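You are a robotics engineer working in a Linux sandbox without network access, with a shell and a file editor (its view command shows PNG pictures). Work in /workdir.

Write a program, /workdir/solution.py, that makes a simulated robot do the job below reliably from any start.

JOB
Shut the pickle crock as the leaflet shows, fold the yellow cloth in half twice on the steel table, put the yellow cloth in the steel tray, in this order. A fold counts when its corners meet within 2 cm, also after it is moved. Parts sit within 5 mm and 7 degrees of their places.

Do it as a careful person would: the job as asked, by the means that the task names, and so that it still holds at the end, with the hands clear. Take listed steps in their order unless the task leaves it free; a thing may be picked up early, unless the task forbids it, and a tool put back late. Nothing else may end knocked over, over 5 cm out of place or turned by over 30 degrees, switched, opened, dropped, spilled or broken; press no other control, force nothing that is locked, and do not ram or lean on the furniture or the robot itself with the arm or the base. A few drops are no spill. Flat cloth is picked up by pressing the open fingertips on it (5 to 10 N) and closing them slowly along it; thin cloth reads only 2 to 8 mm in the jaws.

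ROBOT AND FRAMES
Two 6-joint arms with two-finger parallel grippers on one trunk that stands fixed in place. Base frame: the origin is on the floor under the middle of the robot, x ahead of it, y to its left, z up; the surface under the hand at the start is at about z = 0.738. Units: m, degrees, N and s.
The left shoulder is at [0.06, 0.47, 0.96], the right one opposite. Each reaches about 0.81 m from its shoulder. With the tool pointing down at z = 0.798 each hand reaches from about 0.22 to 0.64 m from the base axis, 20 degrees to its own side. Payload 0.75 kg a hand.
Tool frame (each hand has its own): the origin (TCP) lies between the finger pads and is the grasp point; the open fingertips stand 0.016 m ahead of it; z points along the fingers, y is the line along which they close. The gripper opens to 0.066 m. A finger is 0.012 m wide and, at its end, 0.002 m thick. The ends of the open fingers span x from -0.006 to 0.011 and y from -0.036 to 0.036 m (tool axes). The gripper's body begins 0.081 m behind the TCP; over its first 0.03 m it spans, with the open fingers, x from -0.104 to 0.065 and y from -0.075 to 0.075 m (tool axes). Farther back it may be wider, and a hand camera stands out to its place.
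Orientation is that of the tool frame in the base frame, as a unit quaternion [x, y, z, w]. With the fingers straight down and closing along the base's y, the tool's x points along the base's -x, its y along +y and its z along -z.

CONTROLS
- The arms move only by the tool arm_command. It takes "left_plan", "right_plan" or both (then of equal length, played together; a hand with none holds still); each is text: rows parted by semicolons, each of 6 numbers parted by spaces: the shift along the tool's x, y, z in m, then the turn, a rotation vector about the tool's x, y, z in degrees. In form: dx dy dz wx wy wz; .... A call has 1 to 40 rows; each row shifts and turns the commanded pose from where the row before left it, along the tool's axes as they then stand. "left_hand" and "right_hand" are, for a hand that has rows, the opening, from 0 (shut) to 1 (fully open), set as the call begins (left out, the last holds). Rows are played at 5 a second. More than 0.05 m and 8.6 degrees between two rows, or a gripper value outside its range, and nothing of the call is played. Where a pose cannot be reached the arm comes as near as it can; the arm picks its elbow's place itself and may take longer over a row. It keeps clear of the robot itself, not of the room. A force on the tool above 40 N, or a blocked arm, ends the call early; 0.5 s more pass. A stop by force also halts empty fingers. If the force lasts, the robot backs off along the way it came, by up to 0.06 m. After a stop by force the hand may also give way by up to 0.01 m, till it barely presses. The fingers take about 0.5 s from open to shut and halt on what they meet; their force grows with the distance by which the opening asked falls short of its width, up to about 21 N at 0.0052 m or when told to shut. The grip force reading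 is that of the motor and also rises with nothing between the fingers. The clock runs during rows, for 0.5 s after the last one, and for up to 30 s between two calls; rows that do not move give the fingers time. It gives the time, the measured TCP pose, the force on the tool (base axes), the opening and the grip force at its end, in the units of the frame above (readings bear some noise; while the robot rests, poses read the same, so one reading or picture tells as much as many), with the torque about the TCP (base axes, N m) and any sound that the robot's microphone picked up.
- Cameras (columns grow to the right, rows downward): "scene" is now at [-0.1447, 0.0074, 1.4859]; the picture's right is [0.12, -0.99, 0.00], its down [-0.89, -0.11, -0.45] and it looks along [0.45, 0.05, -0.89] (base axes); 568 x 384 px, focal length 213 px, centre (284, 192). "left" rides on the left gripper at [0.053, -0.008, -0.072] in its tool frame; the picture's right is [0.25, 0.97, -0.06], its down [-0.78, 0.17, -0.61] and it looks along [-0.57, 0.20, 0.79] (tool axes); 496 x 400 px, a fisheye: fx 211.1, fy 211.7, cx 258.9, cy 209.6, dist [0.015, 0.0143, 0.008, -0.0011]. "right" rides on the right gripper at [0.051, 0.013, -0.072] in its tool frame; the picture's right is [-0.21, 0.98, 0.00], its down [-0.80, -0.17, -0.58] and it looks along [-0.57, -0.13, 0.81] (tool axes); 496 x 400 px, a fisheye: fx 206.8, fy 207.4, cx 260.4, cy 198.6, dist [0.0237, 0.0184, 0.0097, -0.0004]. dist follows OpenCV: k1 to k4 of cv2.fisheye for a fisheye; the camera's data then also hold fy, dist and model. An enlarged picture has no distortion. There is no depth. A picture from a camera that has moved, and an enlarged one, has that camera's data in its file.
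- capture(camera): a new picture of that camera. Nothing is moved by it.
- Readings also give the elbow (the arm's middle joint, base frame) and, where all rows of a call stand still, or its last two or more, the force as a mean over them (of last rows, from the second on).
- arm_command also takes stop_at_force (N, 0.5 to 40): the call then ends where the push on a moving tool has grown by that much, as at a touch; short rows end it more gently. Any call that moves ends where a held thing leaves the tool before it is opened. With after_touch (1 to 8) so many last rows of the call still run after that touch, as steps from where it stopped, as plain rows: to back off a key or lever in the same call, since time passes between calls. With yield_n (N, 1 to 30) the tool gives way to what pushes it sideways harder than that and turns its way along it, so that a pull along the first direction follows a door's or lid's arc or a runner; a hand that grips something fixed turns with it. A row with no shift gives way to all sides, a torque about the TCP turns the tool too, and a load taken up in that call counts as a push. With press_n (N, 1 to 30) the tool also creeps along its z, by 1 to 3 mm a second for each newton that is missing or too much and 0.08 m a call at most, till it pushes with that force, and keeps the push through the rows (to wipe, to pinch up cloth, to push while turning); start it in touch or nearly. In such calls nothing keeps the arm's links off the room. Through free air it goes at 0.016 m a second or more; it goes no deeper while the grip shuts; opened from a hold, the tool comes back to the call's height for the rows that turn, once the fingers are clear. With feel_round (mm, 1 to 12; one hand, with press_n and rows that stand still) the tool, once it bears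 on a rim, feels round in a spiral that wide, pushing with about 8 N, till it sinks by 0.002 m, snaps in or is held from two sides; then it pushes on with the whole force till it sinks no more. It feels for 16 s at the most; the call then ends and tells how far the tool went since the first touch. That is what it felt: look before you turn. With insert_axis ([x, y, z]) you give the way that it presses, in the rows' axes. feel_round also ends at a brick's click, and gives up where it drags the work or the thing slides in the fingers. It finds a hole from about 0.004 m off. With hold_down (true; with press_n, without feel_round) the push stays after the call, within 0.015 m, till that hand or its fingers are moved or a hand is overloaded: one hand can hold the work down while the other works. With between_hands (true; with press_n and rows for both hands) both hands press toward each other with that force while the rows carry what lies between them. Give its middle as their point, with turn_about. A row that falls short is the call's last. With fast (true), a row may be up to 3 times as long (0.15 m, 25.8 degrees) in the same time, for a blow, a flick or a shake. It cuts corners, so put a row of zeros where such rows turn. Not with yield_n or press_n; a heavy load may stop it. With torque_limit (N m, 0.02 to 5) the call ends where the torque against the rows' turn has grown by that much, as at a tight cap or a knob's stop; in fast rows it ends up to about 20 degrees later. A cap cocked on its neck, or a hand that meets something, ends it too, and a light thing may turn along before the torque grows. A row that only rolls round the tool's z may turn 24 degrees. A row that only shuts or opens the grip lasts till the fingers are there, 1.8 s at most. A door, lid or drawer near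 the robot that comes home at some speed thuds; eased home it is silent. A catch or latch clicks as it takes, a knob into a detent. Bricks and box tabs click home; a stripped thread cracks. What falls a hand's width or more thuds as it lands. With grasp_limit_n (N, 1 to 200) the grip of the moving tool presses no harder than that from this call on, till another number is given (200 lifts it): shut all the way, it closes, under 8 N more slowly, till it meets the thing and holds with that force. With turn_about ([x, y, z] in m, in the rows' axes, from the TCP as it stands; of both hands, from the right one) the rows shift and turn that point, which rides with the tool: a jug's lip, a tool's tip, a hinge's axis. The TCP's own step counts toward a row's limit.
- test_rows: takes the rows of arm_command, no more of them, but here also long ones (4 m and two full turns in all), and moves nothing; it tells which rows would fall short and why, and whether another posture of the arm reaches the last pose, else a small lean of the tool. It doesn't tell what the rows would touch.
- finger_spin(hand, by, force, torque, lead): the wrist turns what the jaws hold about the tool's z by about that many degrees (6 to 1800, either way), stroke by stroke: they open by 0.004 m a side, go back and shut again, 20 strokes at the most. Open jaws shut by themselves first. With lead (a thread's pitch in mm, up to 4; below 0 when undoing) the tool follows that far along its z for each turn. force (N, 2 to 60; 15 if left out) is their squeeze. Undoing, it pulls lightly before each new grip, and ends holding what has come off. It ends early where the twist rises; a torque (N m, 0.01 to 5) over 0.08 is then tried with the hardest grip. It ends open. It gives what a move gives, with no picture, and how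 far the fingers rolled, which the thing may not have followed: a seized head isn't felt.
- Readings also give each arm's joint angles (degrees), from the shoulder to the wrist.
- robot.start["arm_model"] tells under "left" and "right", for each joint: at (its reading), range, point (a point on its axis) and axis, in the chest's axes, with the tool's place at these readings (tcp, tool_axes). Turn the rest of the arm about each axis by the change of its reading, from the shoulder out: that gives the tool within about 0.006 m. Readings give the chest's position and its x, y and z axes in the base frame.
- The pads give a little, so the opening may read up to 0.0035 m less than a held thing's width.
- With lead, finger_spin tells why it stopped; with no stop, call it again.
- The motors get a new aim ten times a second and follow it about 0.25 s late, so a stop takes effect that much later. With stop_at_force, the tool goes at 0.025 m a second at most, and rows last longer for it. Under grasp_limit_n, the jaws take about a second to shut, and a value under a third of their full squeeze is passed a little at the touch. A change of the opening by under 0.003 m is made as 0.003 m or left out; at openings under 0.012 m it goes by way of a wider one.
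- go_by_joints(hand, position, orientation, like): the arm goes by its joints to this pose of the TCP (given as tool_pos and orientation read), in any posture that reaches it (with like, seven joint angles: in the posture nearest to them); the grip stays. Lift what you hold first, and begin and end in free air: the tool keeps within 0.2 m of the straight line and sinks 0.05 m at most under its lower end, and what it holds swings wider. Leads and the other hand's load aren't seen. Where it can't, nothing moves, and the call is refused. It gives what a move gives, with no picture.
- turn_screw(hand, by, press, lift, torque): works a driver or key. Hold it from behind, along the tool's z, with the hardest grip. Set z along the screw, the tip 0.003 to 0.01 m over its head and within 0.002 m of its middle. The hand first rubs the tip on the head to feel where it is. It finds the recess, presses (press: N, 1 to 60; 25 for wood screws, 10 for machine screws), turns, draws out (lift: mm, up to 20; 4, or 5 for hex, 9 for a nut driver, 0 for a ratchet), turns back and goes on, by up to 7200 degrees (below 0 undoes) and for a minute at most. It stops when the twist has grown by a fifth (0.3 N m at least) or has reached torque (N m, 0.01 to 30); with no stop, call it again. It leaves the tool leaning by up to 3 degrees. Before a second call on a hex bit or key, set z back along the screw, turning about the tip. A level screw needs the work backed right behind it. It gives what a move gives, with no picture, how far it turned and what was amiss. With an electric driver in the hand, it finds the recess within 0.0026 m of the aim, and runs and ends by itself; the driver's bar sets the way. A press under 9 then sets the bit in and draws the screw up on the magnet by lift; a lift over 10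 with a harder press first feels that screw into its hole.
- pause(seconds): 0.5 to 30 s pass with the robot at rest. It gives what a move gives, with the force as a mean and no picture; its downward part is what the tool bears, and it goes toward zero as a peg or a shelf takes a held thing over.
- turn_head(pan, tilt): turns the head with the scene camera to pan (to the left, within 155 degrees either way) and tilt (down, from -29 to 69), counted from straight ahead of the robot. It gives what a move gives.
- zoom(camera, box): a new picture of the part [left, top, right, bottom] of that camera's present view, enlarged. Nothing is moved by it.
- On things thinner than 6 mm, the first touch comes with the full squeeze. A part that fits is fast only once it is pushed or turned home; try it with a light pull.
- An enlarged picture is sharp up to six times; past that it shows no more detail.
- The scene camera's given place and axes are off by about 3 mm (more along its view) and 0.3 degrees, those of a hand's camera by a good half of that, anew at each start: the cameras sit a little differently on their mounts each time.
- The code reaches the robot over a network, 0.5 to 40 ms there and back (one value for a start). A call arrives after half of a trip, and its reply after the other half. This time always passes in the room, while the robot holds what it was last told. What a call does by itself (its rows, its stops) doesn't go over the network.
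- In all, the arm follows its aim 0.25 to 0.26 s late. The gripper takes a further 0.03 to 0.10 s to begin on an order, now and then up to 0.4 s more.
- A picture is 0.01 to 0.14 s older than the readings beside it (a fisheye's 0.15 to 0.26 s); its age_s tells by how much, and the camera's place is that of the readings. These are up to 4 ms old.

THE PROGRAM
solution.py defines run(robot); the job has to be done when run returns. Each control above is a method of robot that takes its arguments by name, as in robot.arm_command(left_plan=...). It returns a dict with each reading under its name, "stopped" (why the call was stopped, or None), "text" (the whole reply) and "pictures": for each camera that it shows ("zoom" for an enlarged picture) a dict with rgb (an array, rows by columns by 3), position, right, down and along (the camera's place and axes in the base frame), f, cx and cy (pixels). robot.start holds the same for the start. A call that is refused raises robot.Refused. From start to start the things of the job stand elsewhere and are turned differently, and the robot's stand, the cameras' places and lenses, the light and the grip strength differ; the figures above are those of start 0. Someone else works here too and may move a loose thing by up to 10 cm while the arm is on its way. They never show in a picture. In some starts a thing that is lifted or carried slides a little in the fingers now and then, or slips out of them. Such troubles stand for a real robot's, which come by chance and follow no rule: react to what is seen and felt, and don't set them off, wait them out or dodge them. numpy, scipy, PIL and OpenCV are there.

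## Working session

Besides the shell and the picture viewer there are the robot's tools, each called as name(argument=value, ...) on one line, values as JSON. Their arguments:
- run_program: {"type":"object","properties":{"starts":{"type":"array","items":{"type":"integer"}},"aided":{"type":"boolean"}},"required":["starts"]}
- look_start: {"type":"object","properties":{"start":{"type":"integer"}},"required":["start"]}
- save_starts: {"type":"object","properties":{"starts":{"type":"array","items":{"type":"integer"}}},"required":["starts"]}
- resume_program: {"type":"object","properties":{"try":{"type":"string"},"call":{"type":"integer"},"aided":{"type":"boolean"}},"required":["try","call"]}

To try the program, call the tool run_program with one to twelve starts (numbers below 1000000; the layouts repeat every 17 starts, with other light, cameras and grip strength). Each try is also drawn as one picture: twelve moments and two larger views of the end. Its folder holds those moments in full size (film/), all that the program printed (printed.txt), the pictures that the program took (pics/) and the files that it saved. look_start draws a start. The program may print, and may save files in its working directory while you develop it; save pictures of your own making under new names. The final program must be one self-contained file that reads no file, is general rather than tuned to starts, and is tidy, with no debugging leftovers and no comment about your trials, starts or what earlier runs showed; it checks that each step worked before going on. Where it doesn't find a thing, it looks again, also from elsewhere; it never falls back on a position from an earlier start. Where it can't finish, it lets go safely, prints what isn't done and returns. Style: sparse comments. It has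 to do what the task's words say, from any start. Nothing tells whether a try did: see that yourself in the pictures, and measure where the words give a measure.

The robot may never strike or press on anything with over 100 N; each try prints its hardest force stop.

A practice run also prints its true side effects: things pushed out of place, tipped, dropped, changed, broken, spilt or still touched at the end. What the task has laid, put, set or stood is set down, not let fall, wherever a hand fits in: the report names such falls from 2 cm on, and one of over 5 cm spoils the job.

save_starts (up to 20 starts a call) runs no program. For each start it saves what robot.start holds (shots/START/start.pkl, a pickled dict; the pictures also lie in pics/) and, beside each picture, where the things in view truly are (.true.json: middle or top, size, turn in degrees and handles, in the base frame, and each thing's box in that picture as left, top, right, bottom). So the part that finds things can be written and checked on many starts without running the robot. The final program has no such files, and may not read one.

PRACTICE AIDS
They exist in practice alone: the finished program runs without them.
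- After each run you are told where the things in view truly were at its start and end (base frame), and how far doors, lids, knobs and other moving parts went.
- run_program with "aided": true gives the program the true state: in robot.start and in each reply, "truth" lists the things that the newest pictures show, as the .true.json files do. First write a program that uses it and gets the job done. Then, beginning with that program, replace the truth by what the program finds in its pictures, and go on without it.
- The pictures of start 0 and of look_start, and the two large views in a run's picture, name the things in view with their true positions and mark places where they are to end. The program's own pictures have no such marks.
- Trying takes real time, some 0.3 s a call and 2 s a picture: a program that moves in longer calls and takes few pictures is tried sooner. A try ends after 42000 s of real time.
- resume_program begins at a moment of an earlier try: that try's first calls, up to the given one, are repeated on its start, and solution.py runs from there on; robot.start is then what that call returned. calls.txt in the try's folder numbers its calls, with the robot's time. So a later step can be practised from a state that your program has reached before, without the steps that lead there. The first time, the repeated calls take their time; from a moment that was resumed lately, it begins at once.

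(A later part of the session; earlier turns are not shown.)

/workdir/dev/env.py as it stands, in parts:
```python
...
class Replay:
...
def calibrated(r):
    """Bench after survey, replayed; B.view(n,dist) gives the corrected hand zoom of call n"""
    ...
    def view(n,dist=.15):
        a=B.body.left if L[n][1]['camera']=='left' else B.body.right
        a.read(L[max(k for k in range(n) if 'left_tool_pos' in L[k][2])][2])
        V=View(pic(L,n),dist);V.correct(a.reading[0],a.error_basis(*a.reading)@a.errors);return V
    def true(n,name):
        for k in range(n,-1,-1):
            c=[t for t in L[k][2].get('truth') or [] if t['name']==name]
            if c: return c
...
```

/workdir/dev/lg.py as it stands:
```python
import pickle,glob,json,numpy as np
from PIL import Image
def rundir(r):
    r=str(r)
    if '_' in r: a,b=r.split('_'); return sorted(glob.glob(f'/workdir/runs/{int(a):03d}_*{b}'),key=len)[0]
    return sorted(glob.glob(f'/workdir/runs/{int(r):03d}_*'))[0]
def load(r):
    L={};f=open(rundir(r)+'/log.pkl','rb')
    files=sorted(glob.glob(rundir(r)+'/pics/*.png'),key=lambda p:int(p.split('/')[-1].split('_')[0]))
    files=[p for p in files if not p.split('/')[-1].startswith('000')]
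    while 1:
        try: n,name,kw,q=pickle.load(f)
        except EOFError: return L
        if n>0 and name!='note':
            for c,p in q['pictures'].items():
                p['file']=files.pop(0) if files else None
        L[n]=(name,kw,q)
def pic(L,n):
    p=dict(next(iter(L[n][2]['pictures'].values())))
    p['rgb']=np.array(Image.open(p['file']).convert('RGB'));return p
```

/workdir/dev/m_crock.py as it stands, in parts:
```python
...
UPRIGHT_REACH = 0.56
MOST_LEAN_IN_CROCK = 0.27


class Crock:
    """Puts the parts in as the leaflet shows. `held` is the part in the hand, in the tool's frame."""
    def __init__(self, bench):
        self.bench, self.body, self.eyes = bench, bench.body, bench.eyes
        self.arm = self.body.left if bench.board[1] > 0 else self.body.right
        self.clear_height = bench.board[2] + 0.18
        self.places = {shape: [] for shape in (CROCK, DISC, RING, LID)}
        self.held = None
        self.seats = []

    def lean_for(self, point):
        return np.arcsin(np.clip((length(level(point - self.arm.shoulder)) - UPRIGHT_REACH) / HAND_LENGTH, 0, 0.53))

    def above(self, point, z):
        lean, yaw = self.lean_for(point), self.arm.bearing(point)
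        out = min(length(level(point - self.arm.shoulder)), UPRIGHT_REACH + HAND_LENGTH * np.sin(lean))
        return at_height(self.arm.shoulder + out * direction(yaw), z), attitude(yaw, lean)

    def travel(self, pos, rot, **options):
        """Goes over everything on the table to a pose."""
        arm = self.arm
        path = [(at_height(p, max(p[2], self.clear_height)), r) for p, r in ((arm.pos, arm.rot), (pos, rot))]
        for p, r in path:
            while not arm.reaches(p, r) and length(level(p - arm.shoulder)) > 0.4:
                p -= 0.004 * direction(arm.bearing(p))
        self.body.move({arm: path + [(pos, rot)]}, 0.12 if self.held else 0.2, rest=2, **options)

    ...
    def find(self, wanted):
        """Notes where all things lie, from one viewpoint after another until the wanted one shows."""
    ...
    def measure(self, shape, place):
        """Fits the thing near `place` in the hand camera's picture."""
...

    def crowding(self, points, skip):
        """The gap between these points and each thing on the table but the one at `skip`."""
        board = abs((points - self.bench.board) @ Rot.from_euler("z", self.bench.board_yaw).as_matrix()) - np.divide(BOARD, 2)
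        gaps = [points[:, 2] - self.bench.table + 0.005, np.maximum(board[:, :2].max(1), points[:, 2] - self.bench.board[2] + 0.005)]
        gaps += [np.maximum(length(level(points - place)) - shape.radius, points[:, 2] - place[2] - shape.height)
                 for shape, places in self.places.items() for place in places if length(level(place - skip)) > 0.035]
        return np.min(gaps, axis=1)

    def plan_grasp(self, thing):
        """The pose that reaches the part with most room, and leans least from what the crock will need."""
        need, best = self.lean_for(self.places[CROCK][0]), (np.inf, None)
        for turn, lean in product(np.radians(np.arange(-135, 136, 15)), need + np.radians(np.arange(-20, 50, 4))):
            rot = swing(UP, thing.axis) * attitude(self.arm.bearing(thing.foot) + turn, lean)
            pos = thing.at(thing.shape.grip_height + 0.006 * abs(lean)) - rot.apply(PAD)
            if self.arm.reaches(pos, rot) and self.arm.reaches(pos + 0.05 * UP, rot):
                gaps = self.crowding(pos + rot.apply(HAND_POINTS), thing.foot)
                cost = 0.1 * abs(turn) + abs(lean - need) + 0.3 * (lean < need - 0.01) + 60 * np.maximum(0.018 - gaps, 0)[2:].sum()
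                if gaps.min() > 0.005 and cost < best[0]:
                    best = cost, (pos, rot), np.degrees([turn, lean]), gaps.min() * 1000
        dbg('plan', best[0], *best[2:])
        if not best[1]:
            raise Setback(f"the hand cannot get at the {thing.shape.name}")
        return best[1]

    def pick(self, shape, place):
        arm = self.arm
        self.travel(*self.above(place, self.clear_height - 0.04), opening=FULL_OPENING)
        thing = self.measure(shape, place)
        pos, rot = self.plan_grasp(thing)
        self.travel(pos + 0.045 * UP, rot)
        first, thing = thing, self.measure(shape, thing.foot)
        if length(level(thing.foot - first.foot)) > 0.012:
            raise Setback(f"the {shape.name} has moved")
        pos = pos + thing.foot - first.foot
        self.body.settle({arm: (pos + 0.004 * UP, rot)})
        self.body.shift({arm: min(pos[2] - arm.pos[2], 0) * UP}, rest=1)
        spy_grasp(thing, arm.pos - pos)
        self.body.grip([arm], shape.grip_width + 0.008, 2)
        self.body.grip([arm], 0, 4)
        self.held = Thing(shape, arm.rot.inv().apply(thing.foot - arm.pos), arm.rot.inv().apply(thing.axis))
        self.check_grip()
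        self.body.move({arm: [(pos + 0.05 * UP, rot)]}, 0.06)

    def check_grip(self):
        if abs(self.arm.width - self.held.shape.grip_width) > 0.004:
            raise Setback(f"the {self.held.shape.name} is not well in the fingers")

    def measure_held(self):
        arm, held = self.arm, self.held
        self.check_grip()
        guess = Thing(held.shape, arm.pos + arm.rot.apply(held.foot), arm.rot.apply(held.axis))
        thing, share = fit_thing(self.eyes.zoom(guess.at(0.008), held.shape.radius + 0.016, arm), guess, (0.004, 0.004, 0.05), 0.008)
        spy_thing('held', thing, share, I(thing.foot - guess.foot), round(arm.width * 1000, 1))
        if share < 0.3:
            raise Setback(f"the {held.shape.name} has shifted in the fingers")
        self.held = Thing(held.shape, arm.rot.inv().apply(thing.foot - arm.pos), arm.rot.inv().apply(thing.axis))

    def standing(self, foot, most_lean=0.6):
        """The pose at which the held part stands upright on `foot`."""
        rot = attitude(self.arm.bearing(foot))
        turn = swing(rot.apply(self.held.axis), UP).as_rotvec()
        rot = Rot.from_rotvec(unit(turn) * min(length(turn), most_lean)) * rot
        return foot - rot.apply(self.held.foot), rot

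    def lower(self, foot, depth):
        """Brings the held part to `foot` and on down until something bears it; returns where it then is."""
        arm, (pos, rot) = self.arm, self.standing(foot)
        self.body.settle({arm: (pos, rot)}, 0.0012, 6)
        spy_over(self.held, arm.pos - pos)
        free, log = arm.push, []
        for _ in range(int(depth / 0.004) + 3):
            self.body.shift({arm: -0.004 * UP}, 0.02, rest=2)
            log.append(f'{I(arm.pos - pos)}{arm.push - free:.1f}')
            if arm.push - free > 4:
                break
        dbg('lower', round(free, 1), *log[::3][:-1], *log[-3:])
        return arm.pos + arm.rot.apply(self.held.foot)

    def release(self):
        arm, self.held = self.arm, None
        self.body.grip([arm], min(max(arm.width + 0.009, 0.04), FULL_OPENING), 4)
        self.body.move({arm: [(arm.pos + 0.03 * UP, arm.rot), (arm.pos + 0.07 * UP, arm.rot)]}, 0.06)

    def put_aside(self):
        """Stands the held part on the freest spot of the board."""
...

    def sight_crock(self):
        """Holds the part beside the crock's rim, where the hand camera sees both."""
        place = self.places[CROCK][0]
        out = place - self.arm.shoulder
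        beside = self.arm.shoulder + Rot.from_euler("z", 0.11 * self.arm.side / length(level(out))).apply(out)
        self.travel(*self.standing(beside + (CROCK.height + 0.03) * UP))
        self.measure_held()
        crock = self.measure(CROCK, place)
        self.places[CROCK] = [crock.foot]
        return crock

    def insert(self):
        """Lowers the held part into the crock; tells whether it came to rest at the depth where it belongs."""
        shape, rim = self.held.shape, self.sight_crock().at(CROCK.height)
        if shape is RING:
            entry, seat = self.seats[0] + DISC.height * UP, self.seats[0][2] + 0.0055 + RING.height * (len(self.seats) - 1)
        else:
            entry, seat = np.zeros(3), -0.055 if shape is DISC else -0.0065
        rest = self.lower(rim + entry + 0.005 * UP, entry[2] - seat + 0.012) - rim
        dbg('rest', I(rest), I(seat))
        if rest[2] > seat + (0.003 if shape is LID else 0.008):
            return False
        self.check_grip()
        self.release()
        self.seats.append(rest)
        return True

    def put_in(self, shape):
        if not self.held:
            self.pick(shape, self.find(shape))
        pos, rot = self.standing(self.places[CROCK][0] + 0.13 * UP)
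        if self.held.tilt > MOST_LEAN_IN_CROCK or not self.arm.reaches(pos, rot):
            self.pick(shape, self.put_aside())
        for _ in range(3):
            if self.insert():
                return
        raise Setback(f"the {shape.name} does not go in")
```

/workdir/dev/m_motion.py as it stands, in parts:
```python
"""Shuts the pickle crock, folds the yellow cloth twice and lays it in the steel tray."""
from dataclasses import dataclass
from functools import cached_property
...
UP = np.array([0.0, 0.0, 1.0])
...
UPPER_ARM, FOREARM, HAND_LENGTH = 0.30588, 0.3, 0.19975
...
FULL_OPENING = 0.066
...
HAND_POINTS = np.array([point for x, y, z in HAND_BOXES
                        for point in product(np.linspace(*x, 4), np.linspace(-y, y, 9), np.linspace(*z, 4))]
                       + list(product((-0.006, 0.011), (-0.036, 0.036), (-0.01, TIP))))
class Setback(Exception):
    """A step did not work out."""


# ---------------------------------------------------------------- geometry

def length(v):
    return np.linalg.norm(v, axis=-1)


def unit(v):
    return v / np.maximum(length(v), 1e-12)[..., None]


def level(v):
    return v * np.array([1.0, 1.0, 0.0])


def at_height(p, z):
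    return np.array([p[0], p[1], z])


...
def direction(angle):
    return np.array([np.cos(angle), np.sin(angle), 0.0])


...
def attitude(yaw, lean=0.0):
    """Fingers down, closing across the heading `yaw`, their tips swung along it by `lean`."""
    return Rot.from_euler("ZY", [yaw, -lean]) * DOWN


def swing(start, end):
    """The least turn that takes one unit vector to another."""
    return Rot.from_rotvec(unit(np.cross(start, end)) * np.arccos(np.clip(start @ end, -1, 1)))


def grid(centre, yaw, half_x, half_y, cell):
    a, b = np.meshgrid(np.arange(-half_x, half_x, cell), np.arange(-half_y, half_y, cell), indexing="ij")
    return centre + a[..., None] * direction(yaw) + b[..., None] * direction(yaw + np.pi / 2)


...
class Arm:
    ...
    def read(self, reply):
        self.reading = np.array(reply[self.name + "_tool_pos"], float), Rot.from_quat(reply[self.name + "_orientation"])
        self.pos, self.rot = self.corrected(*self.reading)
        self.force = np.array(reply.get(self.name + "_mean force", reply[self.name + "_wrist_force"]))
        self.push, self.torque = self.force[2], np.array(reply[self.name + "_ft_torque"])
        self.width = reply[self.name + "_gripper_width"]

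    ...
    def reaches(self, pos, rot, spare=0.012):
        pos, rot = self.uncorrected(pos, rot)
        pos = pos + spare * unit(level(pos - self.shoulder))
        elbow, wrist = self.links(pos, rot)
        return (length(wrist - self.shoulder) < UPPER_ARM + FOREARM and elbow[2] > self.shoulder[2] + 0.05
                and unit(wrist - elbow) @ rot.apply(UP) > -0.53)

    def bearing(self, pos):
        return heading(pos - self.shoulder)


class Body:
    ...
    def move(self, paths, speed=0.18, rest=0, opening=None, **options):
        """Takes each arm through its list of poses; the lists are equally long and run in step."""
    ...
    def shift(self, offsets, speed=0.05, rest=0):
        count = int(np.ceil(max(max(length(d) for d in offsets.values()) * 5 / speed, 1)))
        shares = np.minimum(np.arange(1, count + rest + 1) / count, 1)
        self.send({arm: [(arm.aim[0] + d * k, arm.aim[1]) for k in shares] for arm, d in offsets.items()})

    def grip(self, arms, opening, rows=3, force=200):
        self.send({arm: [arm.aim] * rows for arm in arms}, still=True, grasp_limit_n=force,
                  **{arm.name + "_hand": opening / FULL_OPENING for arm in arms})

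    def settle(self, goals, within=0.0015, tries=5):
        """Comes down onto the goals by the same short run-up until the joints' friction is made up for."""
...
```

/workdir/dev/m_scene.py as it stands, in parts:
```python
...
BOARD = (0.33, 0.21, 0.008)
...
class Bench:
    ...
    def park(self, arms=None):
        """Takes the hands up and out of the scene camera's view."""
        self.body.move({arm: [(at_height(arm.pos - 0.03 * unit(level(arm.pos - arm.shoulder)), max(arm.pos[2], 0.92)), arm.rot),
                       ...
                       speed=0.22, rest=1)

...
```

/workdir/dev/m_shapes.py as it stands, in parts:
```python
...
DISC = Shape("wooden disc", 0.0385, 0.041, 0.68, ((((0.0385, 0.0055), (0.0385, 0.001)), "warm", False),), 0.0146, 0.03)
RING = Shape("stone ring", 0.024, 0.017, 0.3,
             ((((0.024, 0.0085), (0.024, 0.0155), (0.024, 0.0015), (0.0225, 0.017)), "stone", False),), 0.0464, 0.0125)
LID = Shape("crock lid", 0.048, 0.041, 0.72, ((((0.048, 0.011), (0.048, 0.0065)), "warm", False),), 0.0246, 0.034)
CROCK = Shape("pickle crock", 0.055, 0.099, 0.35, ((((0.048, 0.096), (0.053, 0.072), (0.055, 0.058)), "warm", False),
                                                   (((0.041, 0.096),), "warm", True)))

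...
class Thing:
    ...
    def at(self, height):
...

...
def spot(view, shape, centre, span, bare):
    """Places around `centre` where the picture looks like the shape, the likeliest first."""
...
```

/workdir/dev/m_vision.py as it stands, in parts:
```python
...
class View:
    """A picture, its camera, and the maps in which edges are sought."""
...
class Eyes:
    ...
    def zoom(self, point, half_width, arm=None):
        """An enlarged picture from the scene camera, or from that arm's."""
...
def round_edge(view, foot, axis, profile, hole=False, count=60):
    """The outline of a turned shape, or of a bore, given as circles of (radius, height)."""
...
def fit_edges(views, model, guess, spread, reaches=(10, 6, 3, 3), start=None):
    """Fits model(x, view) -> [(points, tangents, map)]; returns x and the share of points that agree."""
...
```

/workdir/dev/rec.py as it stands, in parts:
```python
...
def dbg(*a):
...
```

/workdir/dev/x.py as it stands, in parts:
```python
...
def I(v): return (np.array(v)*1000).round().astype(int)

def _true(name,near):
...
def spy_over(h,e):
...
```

View /workdir/v/a.png

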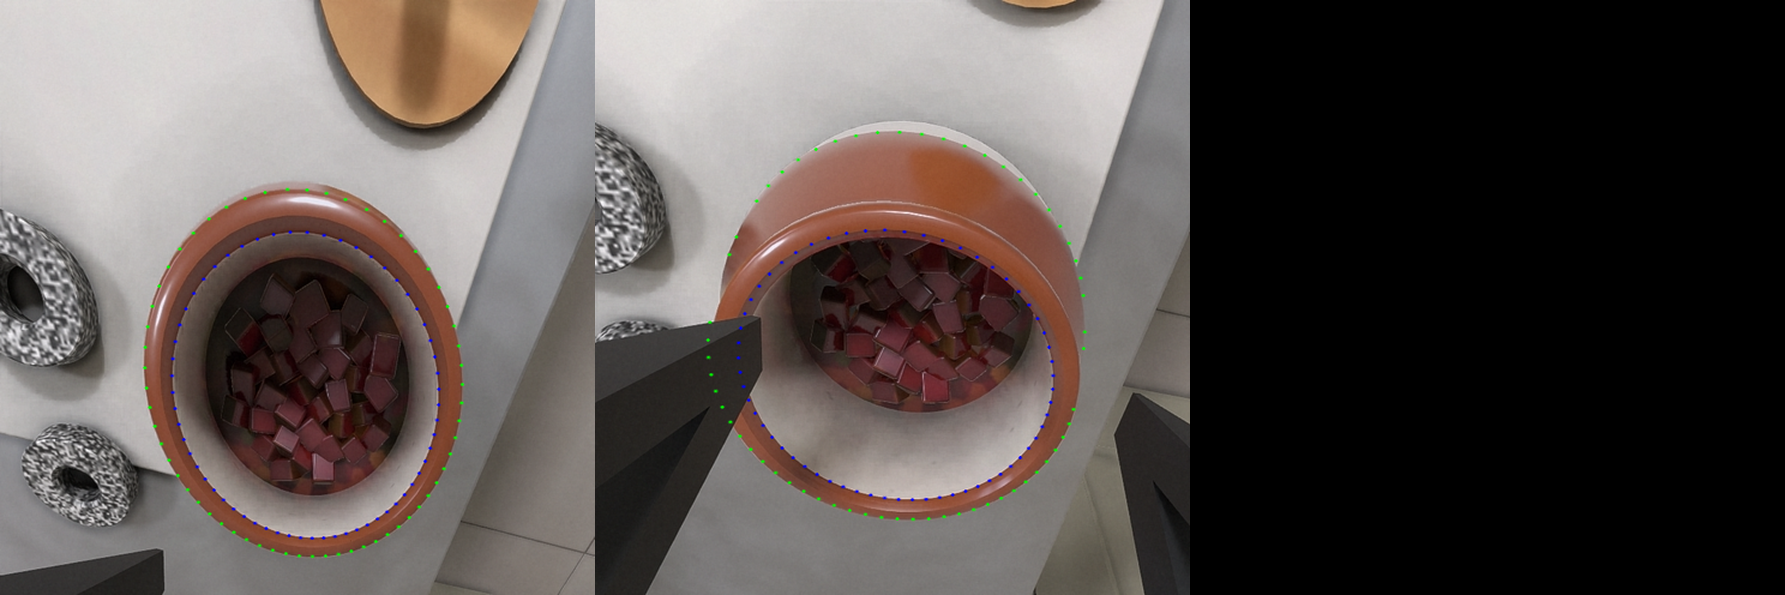

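```bash
cd /workdir/dev; cat > q.py <<'E'
import os;os.environ['MODS']='m_motion m_vision m_scene m_shapes'
from env import *
B=calibrated('43_start5');Vs=[]
for n in (38,57):
    V=B.view(n);V.f=B.true(n,'pickle crock')[0]['centre']+B.off-.0505*UP;V.k=None;Vs.append(V)
for k,(r,n) in enumerate((('14',5),('14',8),('7',40))):
    L=load(r);V=View(pic(L,n),.15);V.f=spot(V,CROCK,np.array([.525,.335,.746]),(.03,.03),.05)[0];V.k=k;Vs.append(V)
def m(x,v):
    p=np.zeros(5) if v.k is None else x[8+5*v.k:13+5*v.k];a=Rot.from_rotvec([*p[3:],0]).apply(UP);f=v.f+p[:3]+.096*(UP-a)
    return [(*round_edge(v,f,a,((x[0],x[1]),(x[2],.072),(x[3],.058))),'warm'),(*round_edge(v,f,a,((x[4],x[5]),(x[6],x[7])),True),'warm')]
x,s=fit_edges(Vs,m,[.047,.096,.053,.055,.0405,.092,.0405,.098]+[0]*15,[.002]*7+[.0002]+[.005,.005,.005,.04,.04]*3,(8,6,4,3,3,2));print(x[:8]*1000,x[8:]*1000,s)
E
python q.py
```

```text
calib 0.48 [-2.1  2.1  7.2] 4.9
[47.  97.2 51.6 54.  40.2 95.8 40.2 98.1] [  0.2   1.1   2.6 -41.5  -1.7  -3.   -0.9   3.1 -24.9 -10.6  -1.5  -0.8   2.3 -40.2   2.8] 0.8
```

```bash
cd /workdir/dev; python - <<'E'
s=open('m_shapes.py').read()
s=s.replace("((0.048, 0.096), (0.053, 0.072), (0.055, 0.058))","((0.047, 0.097), (0.0516, 0.072), (0.054, 0.058))").replace("(((0.041, 0.096),)","(((0.0402, 0.0955), (0.0402, 0.098))")
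open('m_shapes.py','w').write(s)
s=open('m_crock.py').read()
s=s.replace("-0.055 if shape","-0.046 if shape")
s=s.replace('''        self.held = Thing(shape, arm.rot.inv().apply(thing.foot - arm.pos), arm.rot.inv().apply(thing.axis))
        self.check_grip()
''','''        self.check_grip(shape)
        self.hold(thing)
''').replace('''    def check_grip(self):
        if abs(self.arm.width - self.held.shape.grip_width) > 0.004:
            raise Setback(f"the {self.held.shape.name} is not well in the fingers")
''','''    def hold(self, thing):
        back = self.arm.rot.inv()
        self.held = Thing(thing.shape, back.apply(thing.foot - self.arm.pos), back.apply(thing.axis))

    def check_grip(self, shape):
        if abs(self.arm.width - shape.grip_width) > 0.004:
            raise Setback(f"the {shape.name} is not well in the fingers")
''').replace('''        self.held = Thing(held.shape, arm.rot.inv().apply(thing.foot - arm.pos), arm.rot.inv().apply(thing.axis))
''','''        self.hold(thing)
''').replace('''        self.check_grip()
        guess''','''        self.check_grip(held.shape)
        guess''').replace('''        self.check_grip()
        self.release''','''        self.check_grip(shape)
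        self.release''')
a=s.index('    def put_in(')
s=s[:a]+'''    def put_in(self, shape):
        self.pick(shape, self.find(shape))
        if self.held.tilt > MOST_LEAN_IN_CROCK or not self.arm.reaches(*self.standing(self.places[CROCK][0] + 0.13 * UP)):
            self.pick(shape, self.put_aside())
        if not any(self.insert() for _ in range(2)):
            raise Setback(f"the {shape.name} does not go in")

    def empty_hand(self):
        if self.held and self.arm.width > 0.004:
            self.find(CROCK)
            self.put_aside()
        else:
            self.release()

    def shut(self):
        for shape in (DISC, RING, RING, LID):
            persist(lambda: self.put_in(shape), self.empty_hand, 5)
'''
open('m_crock.py','w').write(s)
s=open('m_motion.py').read()
s=s.replace('''    """A step did not work out."""
''','''    """A step did not work out."""


def persist(step, recover, tries):
    for left in reversed(range(tries)):
        try:
            return step()
        except Setback:
            dbg('SETBACK', __import__('sys').exc_info()[1])
            for _ in range(3):
                with suppress(Setback):
                    recover()
                    break
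            if not left:
                raise
''').replace("from dataclasses","from contextlib import suppress\nfrom dataclasses")
open('m_motion.py','w').write(s)
E
cat > t32.py <<'E'
def main(x):
    k=Crock(x.B);k.shut();x.B.park()
E
./mk t32.py
```

```text
(no output)
```

run_program(starts=[5,0], aided=true)

```text
start 5: the program ran to its end; ended at 189 s after 134 calls; force stops 0; side effects: none; picture: runs/044_start5/film.png
truly, at the start (base frame, m): wooden disc middle [0.353, 0.369, 0.775], turned -75.0 degrees; stone ring middle [0.469, 0.216, 0.763], turned -86.0 degrees; stone ring middle [0.568, 0.213, 0.763], turned -21.0 degrees; crock lid middle [0.326, 0.231, 0.775], turned -86.0 degrees; yellow cloth middle [0.465, -0.062, 0.747], its own corners [[0.312, 0.13, 0.747], [0.324, -0.267, 0.751], [0.622, -0.254, 0.747], [0.606, 0.143, 0.748]], 100% lying open; steel table top [0.605, -0.038, 0.746], turned -86.0 degrees; cloth tray top [0.458, -0.4, 0.75], turned -92.0 degrees; crock work board middle [0.426, 0.285, 0.75], turned -86.0 degrees; pickle crock middle [0.526, 0.334, 0.804], turned -86.0 degrees; pickle crock leaflet middle [0.733, -0.114, 0.879], turned -83.0 degrees
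truly, at the end (base frame, m): wooden disc middle [0.528, 0.334, 0.829], turned -73.0 degrees; stone ring middle [0.528, 0.333, 0.823], turned -130.0 degrees; stone ring middle [0.529, 0.334, 0.84], turned -120.0 degrees; crock lid middle [0.527, 0.334, 0.867], turned -60.0 degrees; yellow cloth middle [0.465, -0.062, 0.747], its own corners [[0.312, 0.13, 0.747], [0.324, -0.267, 0.751], [0.622, -0.254, 0.747], [0.606, 0.143, 0.748]], 100% lying open; steel table top [0.605, -0.038, 0.746], turned -86.0 degrees; cloth tray top [0.458, -0.4, 0.75], turned -92.0 degrees; steel tray middle [0.458, -0.4, 0.757], turned -92.0 degrees; pickle crock middle [0.526, 0.335, 0.804], turned -85.0 degrees; crock work board middle [0.426, 0.285, 0.75], turned -86.0 degrees

start 0: the program ran to its end; ended at 289 s after 170 calls; force stops 0; side effects: none; picture: runs/044_start0/film.png
truly, at the start (base frame, m): wooden disc middle [0.398, 0.345, 0.767], turned -89.0 degrees; stone ring middle [0.528, 0.217, 0.755], turned -78.0 degrees; stone ring middle [0.599, 0.233, 0.752], turned -84.0 degrees; crock lid middle [0.32, 0.242, 0.767], turned -89.0 degrees; yellow cloth middle [0.428, -0.04, 0.739], its own corners [[0.29, 0.163, 0.739], [0.27, -0.233, 0.743], [0.568, -0.244, 0.739], [0.584, 0.153, 0.739]], 100% lying open; steel table top [0.585, -0.041, 0.738], turned -89.0 degrees; cloth tray top [0.464, -0.397, 0.742], turned -103.0 degrees; crock work board middle [0.423, 0.291, 0.742], turned -89.0 degrees; pickle crock middle [0.525, 0.335, 0.796], turned -89.0 degrees
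truly, at the end (base frame, m): wooden disc middle [0.525, 0.336, 0.821], turned -136.0 degrees; stone ring middle [0.526, 0.337, 0.815], turned -144.0 degrees; stone ring middle [0.651, 0.295, 0.747], turned -122.0 degrees; crock lid middle [0.32, 0.242, 0.767], turned -89.0 degrees; yellow cloth middle [0.428, -0.04, 0.739], its own corners [[0.29, 0.163, 0.739], [0.27, -0.233, 0.743], [0.568, -0.244, 0.739], [0.584, 0.153, 0.739]], 100% lying open; steel table top [0.585, -0.041, 0.738], turned -89.0 degrees; cloth tray top [0.464, -0.397, 0.742], turned -103.0 degrees; crock work board middle [0.423, 0.291, 0.742], turned -89.0 degrees; pickle crock middle [0.525, 0.335, 0.796], turned -89.0 degrees; steel tray middle [0.464, -0.397, 0.749], turned -103.0 degrees
truly, parts that move: light switch rocker turns from -7 (shut) to 7 (open) degrees: 7 at the start, 7 to 7 on the way, 7 at the end
```

```bash
cd /workdir/dev; EX='calib\|find\|grasp' ./dd 44 5 0 | sed 's/array//g' | cut -c1-200
```

```text
== 5
26 measure disc [ 0 -1 -1] tilt [-0.  -1.2] 0 1.0
26 plan 0.0 [0. 0.] 22.343313744549537
28 measure disc [-1  0 -1] tilt [ 0.1 -0.9] 0 1.0
37 held disc [ 0  0 -1] tilt [-0.4  2. ] 2 0.75 [0 1 0] 14.4
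38 measure rock [ 0  0 -1] tilt [0. 0.] 0 0.94
41 over [0 0 1] true [0 0 6] 1
54 lower 1.3 [-1  0 -3]-0.2 [  0   0 -15]-0.2 [ -1   0 -28]0.1 [  0  -1 -39]-0.2 [  0   0 -44]-0.3 [  0   0 -48]0.3 [  1  -1 -50]6.2
54 rest [  1  -1 -45] -46
60 measure ring [ 0  1 -2] tilt [2.9 0.2] 0 0.92
60 plan 0.3141592653589793 [60. 12.] 7.293245610675343
62 measure ring [ 2 -1 -2] tilt [-2.  -1.7] 0 0.92
69 held ring [-1  0  0] tilt [1.5 0.1] 3 0.7 [-1  1  1] 46.7
70 measure rock [0 1 0] tilt [0.  0.1] 0 0.94
72 over [0 1 0] true [2 1 1] 2
82 lower 1.0 [ 0  1 -4]0.1 [  0   1 -17]-0.2 [  0   1 -29]-0.1 [  0   0 -33]0.6 [  1  -1 -35]2.6 [  1  -1 -35]8.4
82 rest [  3  -2 -34] -40
88 measure ring [ 0  1 -1] tilt [-0.1  0.9] 0 0.88
88 plan 0.3926990816987242 [105.  12.] 8.067719069165143
90 measure ring [ 2  0 -1] tilt [ 1.3 -0.6] 0 0.87
97 held ring [-1  0 -1] tilt [-2.4  1.4] 2 0.8 [0 1 0] 46.0
98 measure rock [0 1 0] tilt [0.  0.1] 0 0.85
100 over [0 1 0] true [2 0 2] 3
107 lower 1.0 [-1  1 -4]-0.2 [  0   1 -17]0.2 [ -1   1 -22]-0.0 [  0   1 -23]2.8 [  1   0 -23]6.4
107 rest [  3  -1 -23] -23
113 measure  lid [ 0  0 -1] tilt [ 0.5 -1.8] 0 0.95
113 plan 0.0 [0. 0.] 29.238290454607572
115 measure  lid [ 0  0 -2] tilt [-0.3 -1.4] 0 0.9
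123 held  lid [-1  1 -1] tilt [0.  1.9] 2 0.68 [0 1 0] 24.7
124 measure rock [ 0  0 -1] tilt [-0.  0.] 0 0.72
127 over [0 0 0] true [ 1 -1  6] 1
131 lower -0.3 [ 1  0 -3]-0.1 [ 0  0 -8]0.1 [  1   0 -12]0.1 [  1   0 -13]6.3
131 rest [ 1 -1 -8] -6
== 0
26 measure disc [0 0 0] tilt [ 0.2 -1.6] 0 1.0
26 plan 0.0 [0. 0.] 21.87203639843391
28 measure disc [-19  26   0] tilt [-0.2 -1.1] 0 1.0
33 SETBACK the wooden disc is not well in the fingers
39 measure disc [1 1 0] tilt [ 0.5 -1.7] 0 1.0
39 plan 0.10471975511965977 [60.  0.] 20.15865298158697
41 measure disc [2 0 0] tilt [-0.1  0.7] 0 1.0
48 held disc [-1  1  1] tilt [-1.1 -0.6] 1 0.78 [-1 -3 -6] 14.9
49 measure rock [0 1 0] tilt [ 0. -0.] 0 0.91
52 over [0 1 0] true [0 0 4] 1
66 lower 1.5 [ 0  0 -4]0.1 [  0   0 -16]0.2 [  0   0 -28]0.0 [  0   0 -40]-0.3 [  0   0 -49]-0.4 [  1   0 -50]3.4 [  1   0 -50]8.5
66 rest [  1  -1 -45] -46
72 measure ring [ 0  2 -1] tilt [ 1.3 -0.6] 0 0.75
72 plan 0.43811662191423845 [75. 16.] 7.548610325429745
74 measure ring [ 2  0 -1] tilt [-3.2 -3.4] 0 0.95
81 held ring [-1  1 -1] tilt [1.1 1. ] 5 0.73 [-1 -1  0] 47.0
82 measure rock [0 2 0] tilt [-0.   0.1] 0 0.82
85 over [-1 -1  0] true [ 2 -1  2] 3
95 lower 1.3 [ 0 -1 -3]-0.5 [  0  -1 -16]-0.5 [  0  -1 -28]-0.1 [  0  -2 -31]-0.4 [  0  -2 -35]1.0 [  1   0 -37]4.8
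95 rest [  2  -1 -35] -39
101 measure ring [1 2 0] tilt [11.5  0.6] 15 0.97
101 plan 0.9476856398612805 [60. 44.] 11.412838715565861
103 measure ring [ 2  0 -1] tilt [13.1 -0.2] 15 0.85
109 STOP ["left hand out of reach, approached as far as the arm can: row 21 (row 21: the arm can't take that pose from this posture; short by 0.021 m and 0.0 degrees)"]
109 SETBACK a pose is out of reach
110 STOP ["left hand out of reach, approached as far as the arm can: row 1 (row 1: the arm can't take that pose from this posture; short by 0.031 m and 1.0 degrees)"]
113 STOP ["left hand out of reach, approached as far as the arm can: row 16 (row 16: the arm can't take that pose from this posture; short by 0.019 m and 0.0 degrees)"]
116 STOP ["left hand out of reach, approached as far as the arm can: row 16 (row 16: the arm can't take that pose from this posture; short by 0.021 m and 0.0 degrees)"]
122 SETBACK the stone ring is not where it was
125 STOP ["left hand out of reach, approached as far as the arm can: row 16 (row 16: the arm can't take that pose from this posture; short by 0.021 m and 0.0 degrees)"]
128 STOP ["left hand out of reach, approached as far as the arm can: row 16 (row 16: the arm can't take that pose from this posture; short by 0.021 m and 0.0 degrees)"]
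131 STOP ["left hand out of reach, approached as far as the arm can: row 15 (row 15: the arm can't take that pose from this posture; short by 0.021 m and 0.0 degrees)"]
135 measure ring [ 0  3 -1] tilt [-3.  -0.3] 0 0.95
135 plan inf
135 SETBACK the hand cannot get at the stone ring
138 STOP ["left hand out of reach, approached as far as the arm can: row 16 (row 16: the arm can't take that pose from this posture; short by 0.019 m and 0.0 degrees)"]
141 STOP ["left hand out of reach, approached as far as the arm can: row 16 (row 16: the arm can't take that pose from this posture; short by 0.021 m and 0.0 degrees)"]
144 STOP ["left hand out of reach, approached as far as the arm can: row 16 (row 16: the arm can't take that pose from this posture; short by 0.021 m and 0.0 degrees)"]
148 measure ring [0 3 0] tilt [-3.4  0.6] 0 0.92
148 plan inf
148 SETBACK the hand cannot get at the stone ring
151 STOP ["left hand out of reach, approached as far as the arm can: row 16 (row 16: the arm can't take that pose from this posture; short by 0.02 m and 0.0 degrees)"]
154 STOP ["left hand out of reach, approached as far as the arm can: row 16 (row 16: the arm can't take that pose from this posture; short by 0.019 m and 0.0 degrees)"]
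157 STOP ["left hand out of reach, approached as far as the arm can: row 16 (row 16: the arm can't take that pose from this posture; short by 0.021 m and 0.0 degrees)"]
161 measure ring [0 2 0] tilt [-2.8 -0.1] 0 0.95
161 plan inf
161 SETBACK the hand cannot get at the stone ring
164 STOP ["left hand out of reach, approached as far as the arm can: row 16 (row 16: the arm can't take that pose from this posture; short by 0.019 m and 0.0 degrees)"]
167 STOP ["left hand out of reach, approached as far as the arm can: row 16 (row 16: the arm can't take that pose from this posture; short by 0.021 m and 0.0 degrees)"]
170 STOP ["left hand out of reach, approached as far as the arm can: row 16 (row 16: the arm can't take that pose from this posture; short by 0.021 m and 0.0 degrees)"]
```

```bash
cd /workdir/dev; cat > a23.py <<'E'
import sys
from lg import *
from scipy.spatial.transform import Rotation as Rot
np.set_printoptions(precision=2,suppress=True)
L=load(sys.argv[1]);h=sys.argv[2]
for n in range(int(sys.argv[3]),int(sys.argv[4])+1):
    nm,k,q=L[n]
    if h+'_tool_pos' in q: print(n,q[h+'_tool_pos'],Rot.from_quat(q[h+'_orientation']).apply([0,0,1]),q[h+'_gripper_width'],[int(a) for a in q[h+'_joint angles']],q[h+'_wrist_force'])
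E
python a23.py 44_start0 left 104 113; python - <<'E'
import pickle
print(pickle.load(open('/workdir/shots/0/start.pkl','rb'))['arm_model']['left']['range'])
E
```

```text
104 [0.5986, 0.2325, 0.7719] [ 0.39  0.37 -0.84] 0.0659 [34, 57, 0, 57, -36, 62, 82] [-1.9, 1.6, 2.5]
105 [0.5977, 0.233, 0.7666] [ 0.39  0.38 -0.84] 0.0659 [34, 58, 0, 57, -36, 61, 82] [-3.9, 2.3, 1.3]
106 [0.5989, 0.2326, 0.7665] [ 0.39  0.37 -0.84] 0.054 [34, 58, 0, 57, -37, 61, 82] [-1.9, 1.4, 2.6]
107 [0.5987, 0.2329, 0.7662] [ 0.39  0.38 -0.84] 0.0473 [34, 58, 0, 57, -36, 62, 82] [-2.4, 2.0, 1.5]
108 [0.5948, 0.2353, 0.798] [ 0.37  0.39 -0.84] 0.0473 [34, 55, 0, 57, -35, 66, 79] [3.8, -2.7, -2.4]
109 [0.3537, 0.3575, 0.8572] [ 0.52 -0.24 -0.82] 0.047 [19, -6, 0, 150, 70, 3, -73] [0.1, 0.5, 0.1]
110 [0.3514, 0.3578, 0.8564] [ 0.52 -0.24 -0.82] 0.047 [19, -6, 0, 151, 68, 3, -71] [2.9, -1.6, -1.8]
111 [0.3208, 0.5761, 1.0268] [ 0.02 -0.05 -1.  ] 0.047 [-24, -14, 0, 111, 3, 82, -26] [-3.4, -1.0, -2.4]
113 [0.3537, 0.3591, 0.8588] [ 0.52 -0.23 -0.82] 0.047 [19, -6, 0, 150, 54, 3, -56] [1.0, 0.6, 0.1]
[[-175.0, 175.0], [-104.0, 70.0], [0.0, 0.0], [2.0, 178.0], [-175.0, 175.0], [-105.0, 126.0], [-175.0, 175.0]]
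```

```bash
cd /workdir/dev; python - <<'E'
s=open('m_motion.py').read()
s=s.replace('''        return (length(wrist - self.shoulder) < UPPER_ARM + FOREARM and elbow[2] > self.shoulder[2] + 0.05
                and unit(wrist - elbow) @ rot.apply(UP) > -0.53)''','''        return (length(wrist - self.shoulder) < UPPER_ARM + FOREARM and elbow[2] > self.shoulder[2] + 0.05
                and length(level(wrist - self.shoulder)) > 0.22 and -0.53 < unit(wrist - elbow) @ rot.apply(UP) < 0.95)''')
open('m_motion.py','w').write(s)
E
cat > q.py <<'E'
import os;os.environ['MODS']='m_motion m_vision m_scene m_shapes m_crock'
from env import *
import env
B=calibrated('44_start0');k=Crock(B);z=B.board[2]
for name,board,c,r in (('16',(523,333),(627,373),(733,344)),('0m',(423,291),(525,335),(651,295)),('12',(493,390),(600,421),(732,301)),('2',(429,266),(533,304),(685,168)),('11',(477,297),(583,330),(698,210))):
    P=lambda p:np.array([p[0]/1000,p[1]/1000,z]);B.board=P(board);o=name
    for d,a in [(0,0)]+[(d,a) for d in (.042,.07) for a in (90,135,180,225)]:
        k.places[CROCK]=[P(c)+d*direction(np.radians(a))];S=[];env.dbg=lambda *a:S.append(a)
        t=time.time()
        try: k.plan_grasp(Thing(RING,P(r)-.008*UP,UP));o+=f' | {d} {a} {S[0][2]} {S[0][3]:.0f}'
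        except Setback: o+=' | -'
        if name in('12','2','11'): break
    print(o,round(time.time()-t,2))
E
python q.py
```

```text
calib 0.54 [-1.9 -3.   0.4] 5.7
16 | - | - | - | - | - | - | 0.07 135 [ 0. 32.] 8 | 0.07 180 [ 0. 32.] 9 | - 0.28
0m | - | 0.042 90 [15. 12.] 9 | 0.042 135 [ 0. 12.] 9 | 0.042 180 [ 0. 12.] 9 | 0.042 225 [-15.  12.] 9 | 0.07 90 [ 0. 12.] 9 | 0.07 135 [ 0. 12.] 9 | 0.07 180 [ 0. 12.] 9 | 0.07 225 [ 0. 12.] 9 0.32
12 | 0 0 [30. 48.] 10 0.27
2 | 0 0 [ 0. 36.] 10 0.27
11 | - 0.27
```

```bash
cd /workdir/dev; python - <<'E'
s=open('m_shapes.py').read()
s=s.replace("0.0464, 0.0125)","0.0464, 0.0145)")
open('m_shapes.py','w').write(s)
s=open('m_motion.py').read()
a=s.index('def persist');b=s.index('# ------',a)
s=s[:a]+'''def persist(step, tries):
    for _ in range(tries - 1):
        try:
            return step()
        except Setback as setback:
            dbg('SETBACK', setback)
            print(f"Trying again: {setback}")
    return step()


'''+s[b:]
s=s.replace("from contextlib import suppress\n","")
open('m_motion.py','w').write(s)
s=open('m_crock.py').read()
def sub(a,b,new):
    global s
    i=s.index(a);j=s.index(b,i) if b else len(s);s=s[:i]+new+s[j:]
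s=s.replace("        self.held = None\n        self.seats","        self.held = self.home = None\n        self.seats")
sub("        if not best[1]:","    def pick","        return best[1]\n\n")
sub("        pos, rot = self.plan_grasp(thing)","        self.travel(pos + 0.045",'''        grasp = self.plan_grasp(thing)
        if not grasp:
            self.make_way(thing)
            raise Setback(f"the hand cannot get at the {shape.name}")
        pos, rot = grasp
''')
sub("    def standing","    def lower",'''    def standing(self, foot, turn=0.0):
        """The pose at which the held part stands upright on `foot`, or as nearly as the hand can lean."""
        rot = attitude(self.arm.bearing(foot) + turn)
        lean = swing(rot.apply(self.held.axis), UP).as_rotvec()
        rot = Rot.from_rotvec(unit(lean) * min(length(lean), 0.7)) * rot
        return foot - rot.apply(self.held.foot), rot

''')
sub("    def lower","    def sight_crock",'''    def lower(self, foot, depth, turn=0.0):
        """Brings the held part to `foot` and on down until something bears it; returns where it then is."""
        arm, (pos, rot) = self.arm, self.standing(foot, turn)
        self.body.settle({arm: (pos, rot)}, 0.0012, 6)
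        spy_over(self.held, arm.pos - pos)
        free = arm.push
        for _ in range(int(depth / 0.004) + 4):
            self.body.shift({arm: -0.004 * UP}, 0.02, rest=2)
            if arm.push - free > 4 or pos[2] - arm.pos[2] > depth:
                break
        dbg('lower', round(free, 1), I(arm.pos - pos), round(arm.push - free, 1))
        return arm.pos + arm.rot.apply(self.held.foot)

    def release(self, opening=FULL_OPENING):
        arm, self.held = self.arm, None
        self.body.grip([arm], opening, 4)
        out = 0.005 * direction(arm.bearing(arm.pos))
        self.body.move({arm: [(arm.pos + out + up * UP, arm.rot) for up in (0.02, 0.07)]}, 0.06)

    def put_aside(self):
        """Stands the held part on the freest spot of the board."""
        radius = self.held.shape.radius
        spots = grid(self.bench.board, self.bench.board_yaw, 0.155 - radius, 0.1 - radius, 0.015).reshape(-1, 3)
        room = [length(level(spots - place)) - shape.radius - 0.04 * (shape is CROCK)
                for shape, places in self.places.items() for place in places]
        room.append(UPRIGHT_REACH + 0.06 - length(level(spots - self.arm.shoulder)))
        for foot, turn in product(spots[np.argsort(-np.min(room, axis=0))], (0, -0.7, 0.7, -1.4, 1.4)):
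            if self.gaps(*self.standing(foot, turn)).min() > 0.007:
                self.travel(*self.standing(foot + 0.04 * UP, turn))
                self.lower(foot + 0.008 * UP, 0.02, turn)
                self.release()
                return foot
        raise Setback("there is no free spot on the board")

    def shift_crock(self, place, goal):
        arm = self.arm
        self.travel(*self.above(place, self.clear_height), opening=FULL_OPENING)
        foot = self.measure(CROCK, place).foot
        yaw, way = arm.bearing(foot), level(goal - foot)
        rim = foot + (CROCK.height + 0.002) * UP - 0.044 * arm.side * direction(yaw + np.pi / 2)
        rot = attitude(yaw, max(self.lean_for(foot), self.lean_for(goal)))
        self.travel(rim + 0.04 * UP, rot, opening=0.026)
        self.body.settle({arm: (rim, rot)})
        self.body.grip([arm], 0, 4)
        try:
            if arm.width > 0.004:
                self.body.move({arm: [(rim + 0.025 * UP, rot), (rim + way + 0.02 * UP, rot)]}, 0.03, rest=2)
                self.eyes.zoom(foot, 0.2); dbg('crock', arm.width, arm.force, I(arm.pos - rim), _true('pickle crock', foot))
                self.body.move({arm: [(rim + way, rot)]}, 0.03, rest=2)
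        finally:
            self.release(0.026)

    def make_way(self, thing):
        """Lifts the crock back by its rim, if it bars the way to the thing."""
        place = self.places[CROCK][0]
        if self.home is None and length(level(thing.foot - place)) < 0.22:
            self.shift_crock(place, place - 0.08 * direction(self.bench.board_yaw))
            self.home = place

''')
sub("    def insert",None,'''    def insert(self):
        """Lowers the held part into the crock; tells whether it got to the depth where it belongs."""
        shape, rim = self.held.shape, self.sight_crock().at(CROCK.height)
        seat = SEATS[len(self.seated)][1]
        entry = level(self.seated[0]) / 2 if shape is RING else 0.005 * UP
        deepest = max(seat - 0.008, -FINGER_DEPTH - self.held.foot[2])
        rest = self.lower(rim + entry, entry[2] - deepest) - rim
        dbg('rest', I(rest), I(seat), I(deepest))
        if rest[2] > max(seat, deepest) + (0.003 if shape is LID else 0.007):
            return False
        self.check_grip(shape)
        self.seated.append(rest)
        self.release(0.053)
        return True

    def empty_hand(self):
        if self.held and self.arm.width > 0.004:
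            self.find(CROCK)
            self.put_aside()
        elif self.arm.width < 0.05:
            self.release()

    def put_in(self, count):
        """Puts in the next part, unless that many are in."""
        self.empty_hand()
        if len(self.seated) >= count:
            return
        shape = SEATS[count - 1][0]
        if shape is LID and self.home is not None:
            self.shift_crock(self.find(CROCK), self.home)
            if length(level(self.find(CROCK) - self.home)) > 0.025:
                raise Setback("the crock is not back in its place")
            self.home = None
        self.pick(shape, self.find(shape))
        if self.held.tilt > MOST_LEAN_IN_CROCK or not self.arm.reaches(*self.standing(self.places[CROCK][0] + 0.13 * UP)):
            self.find(CROCK)
            self.pick(shape, self.put_aside())
        if not any(self.insert() for _ in range(2)):
            raise Setback(f"the {shape.name} does not go in")

    def shut(self):
        for count in range(1, len(SEATS) + 1):
            persist(lambda: self.put_in(count), 6)
''')
sub("    def crowding","    def plan_grasp",'''    def gaps(self, pos, rot, skip=None):
        """The room between a hand at this pose and the table, the board and each thing but the one at `skip`."""
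        if not (self.arm.reaches(pos, rot) and self.arm.reaches(pos + 0.05 * UP, rot)):
            return np.zeros(1)
        points, bench = pos + rot.apply(HAND_POINTS), self.bench
        beyond = abs((points - bench.board) @ Rot.from_euler("z", bench.board_yaw).as_matrix()) - np.divide(BOARD, 2)
        gaps = [points[:, 2] - bench.table + 0.006, np.maximum(beyond[:, :2].max(1), points[:, 2] - bench.board[2] + 0.008)]
        gaps += [np.maximum(length(level(points - place)) - shape.radius, points[:, 2] - place[2] - shape.height)
                 for shape, places in self.places.items() for place in places
                 if skip is None or length(level(place - skip)) > 0.04]
        return np.min(gaps, axis=1)

''')
sub("            if self.arm.reaches(pos, rot) and self.arm.reaches(pos + 0.05 * UP, rot):\n                gaps","        dbg('plan'",'''            gaps = self.gaps(pos, rot, thing.foot)
            cost = 0.1 * abs(turn) + abs(lean - need) + 0.3 * (lean < need - 0.01) + 60 * np.maximum(0.018 - gaps, 0)[2:].sum()
            if gaps.min() > 0.005 and cost < best[0]:
                best = cost, (pos, rot), np.degrees([turn, lean]), I(gaps)
''')
s=s.replace("dbg('plan', best[0], *best[2:])","dbg('plan', *best[2:])")
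s=s.replace("MOST_LEAN_IN_CROCK = 0.27\n","MOST_LEAN_IN_CROCK = 0.3\nFINGER_DEPTH = 0.006\nSEATS = ((DISC, -0.045), (RING, -0.039), (RING, -0.022), (LID, -0.007))\n")
s=s.replace("thing.shape.grip_height + 0.006 * abs(lean)","thing.shape.grip_height + 0.002 * abs(lean)")
sub("    def above","    def travel",'''    def above(self, point, z):
        pos, rot = at_height(point, z), attitude(self.arm.bearing(point), self.lean_for(point))
        return self.arm.within_reach(pos, rot), rot

''')
sub("        path = [(at_height(p","        self.body.move({arm: path",'''        path = [(arm.within_reach(at_height(p, max(p[2], self.clear_height)), r), r) for p, r in ((arm.pos, arm.rot), (pos, rot))]
''')
open('m_crock.py','w').write(s)
s=open('m_motion.py').read()
s=s.replace('''    def bearing(self''','''    def within_reach(self, pos, rot):
        nearer = (pos - back * direction(self.bearing(pos)) for back in np.arange(0, 0.3, 0.004))
        return next((p for p in nearer if self.reaches(p, rot)), pos)

    def bearing(self''')
open('m_motion.py','w').write(s)
E
./mk t32.py
```

```text
(no output)
```

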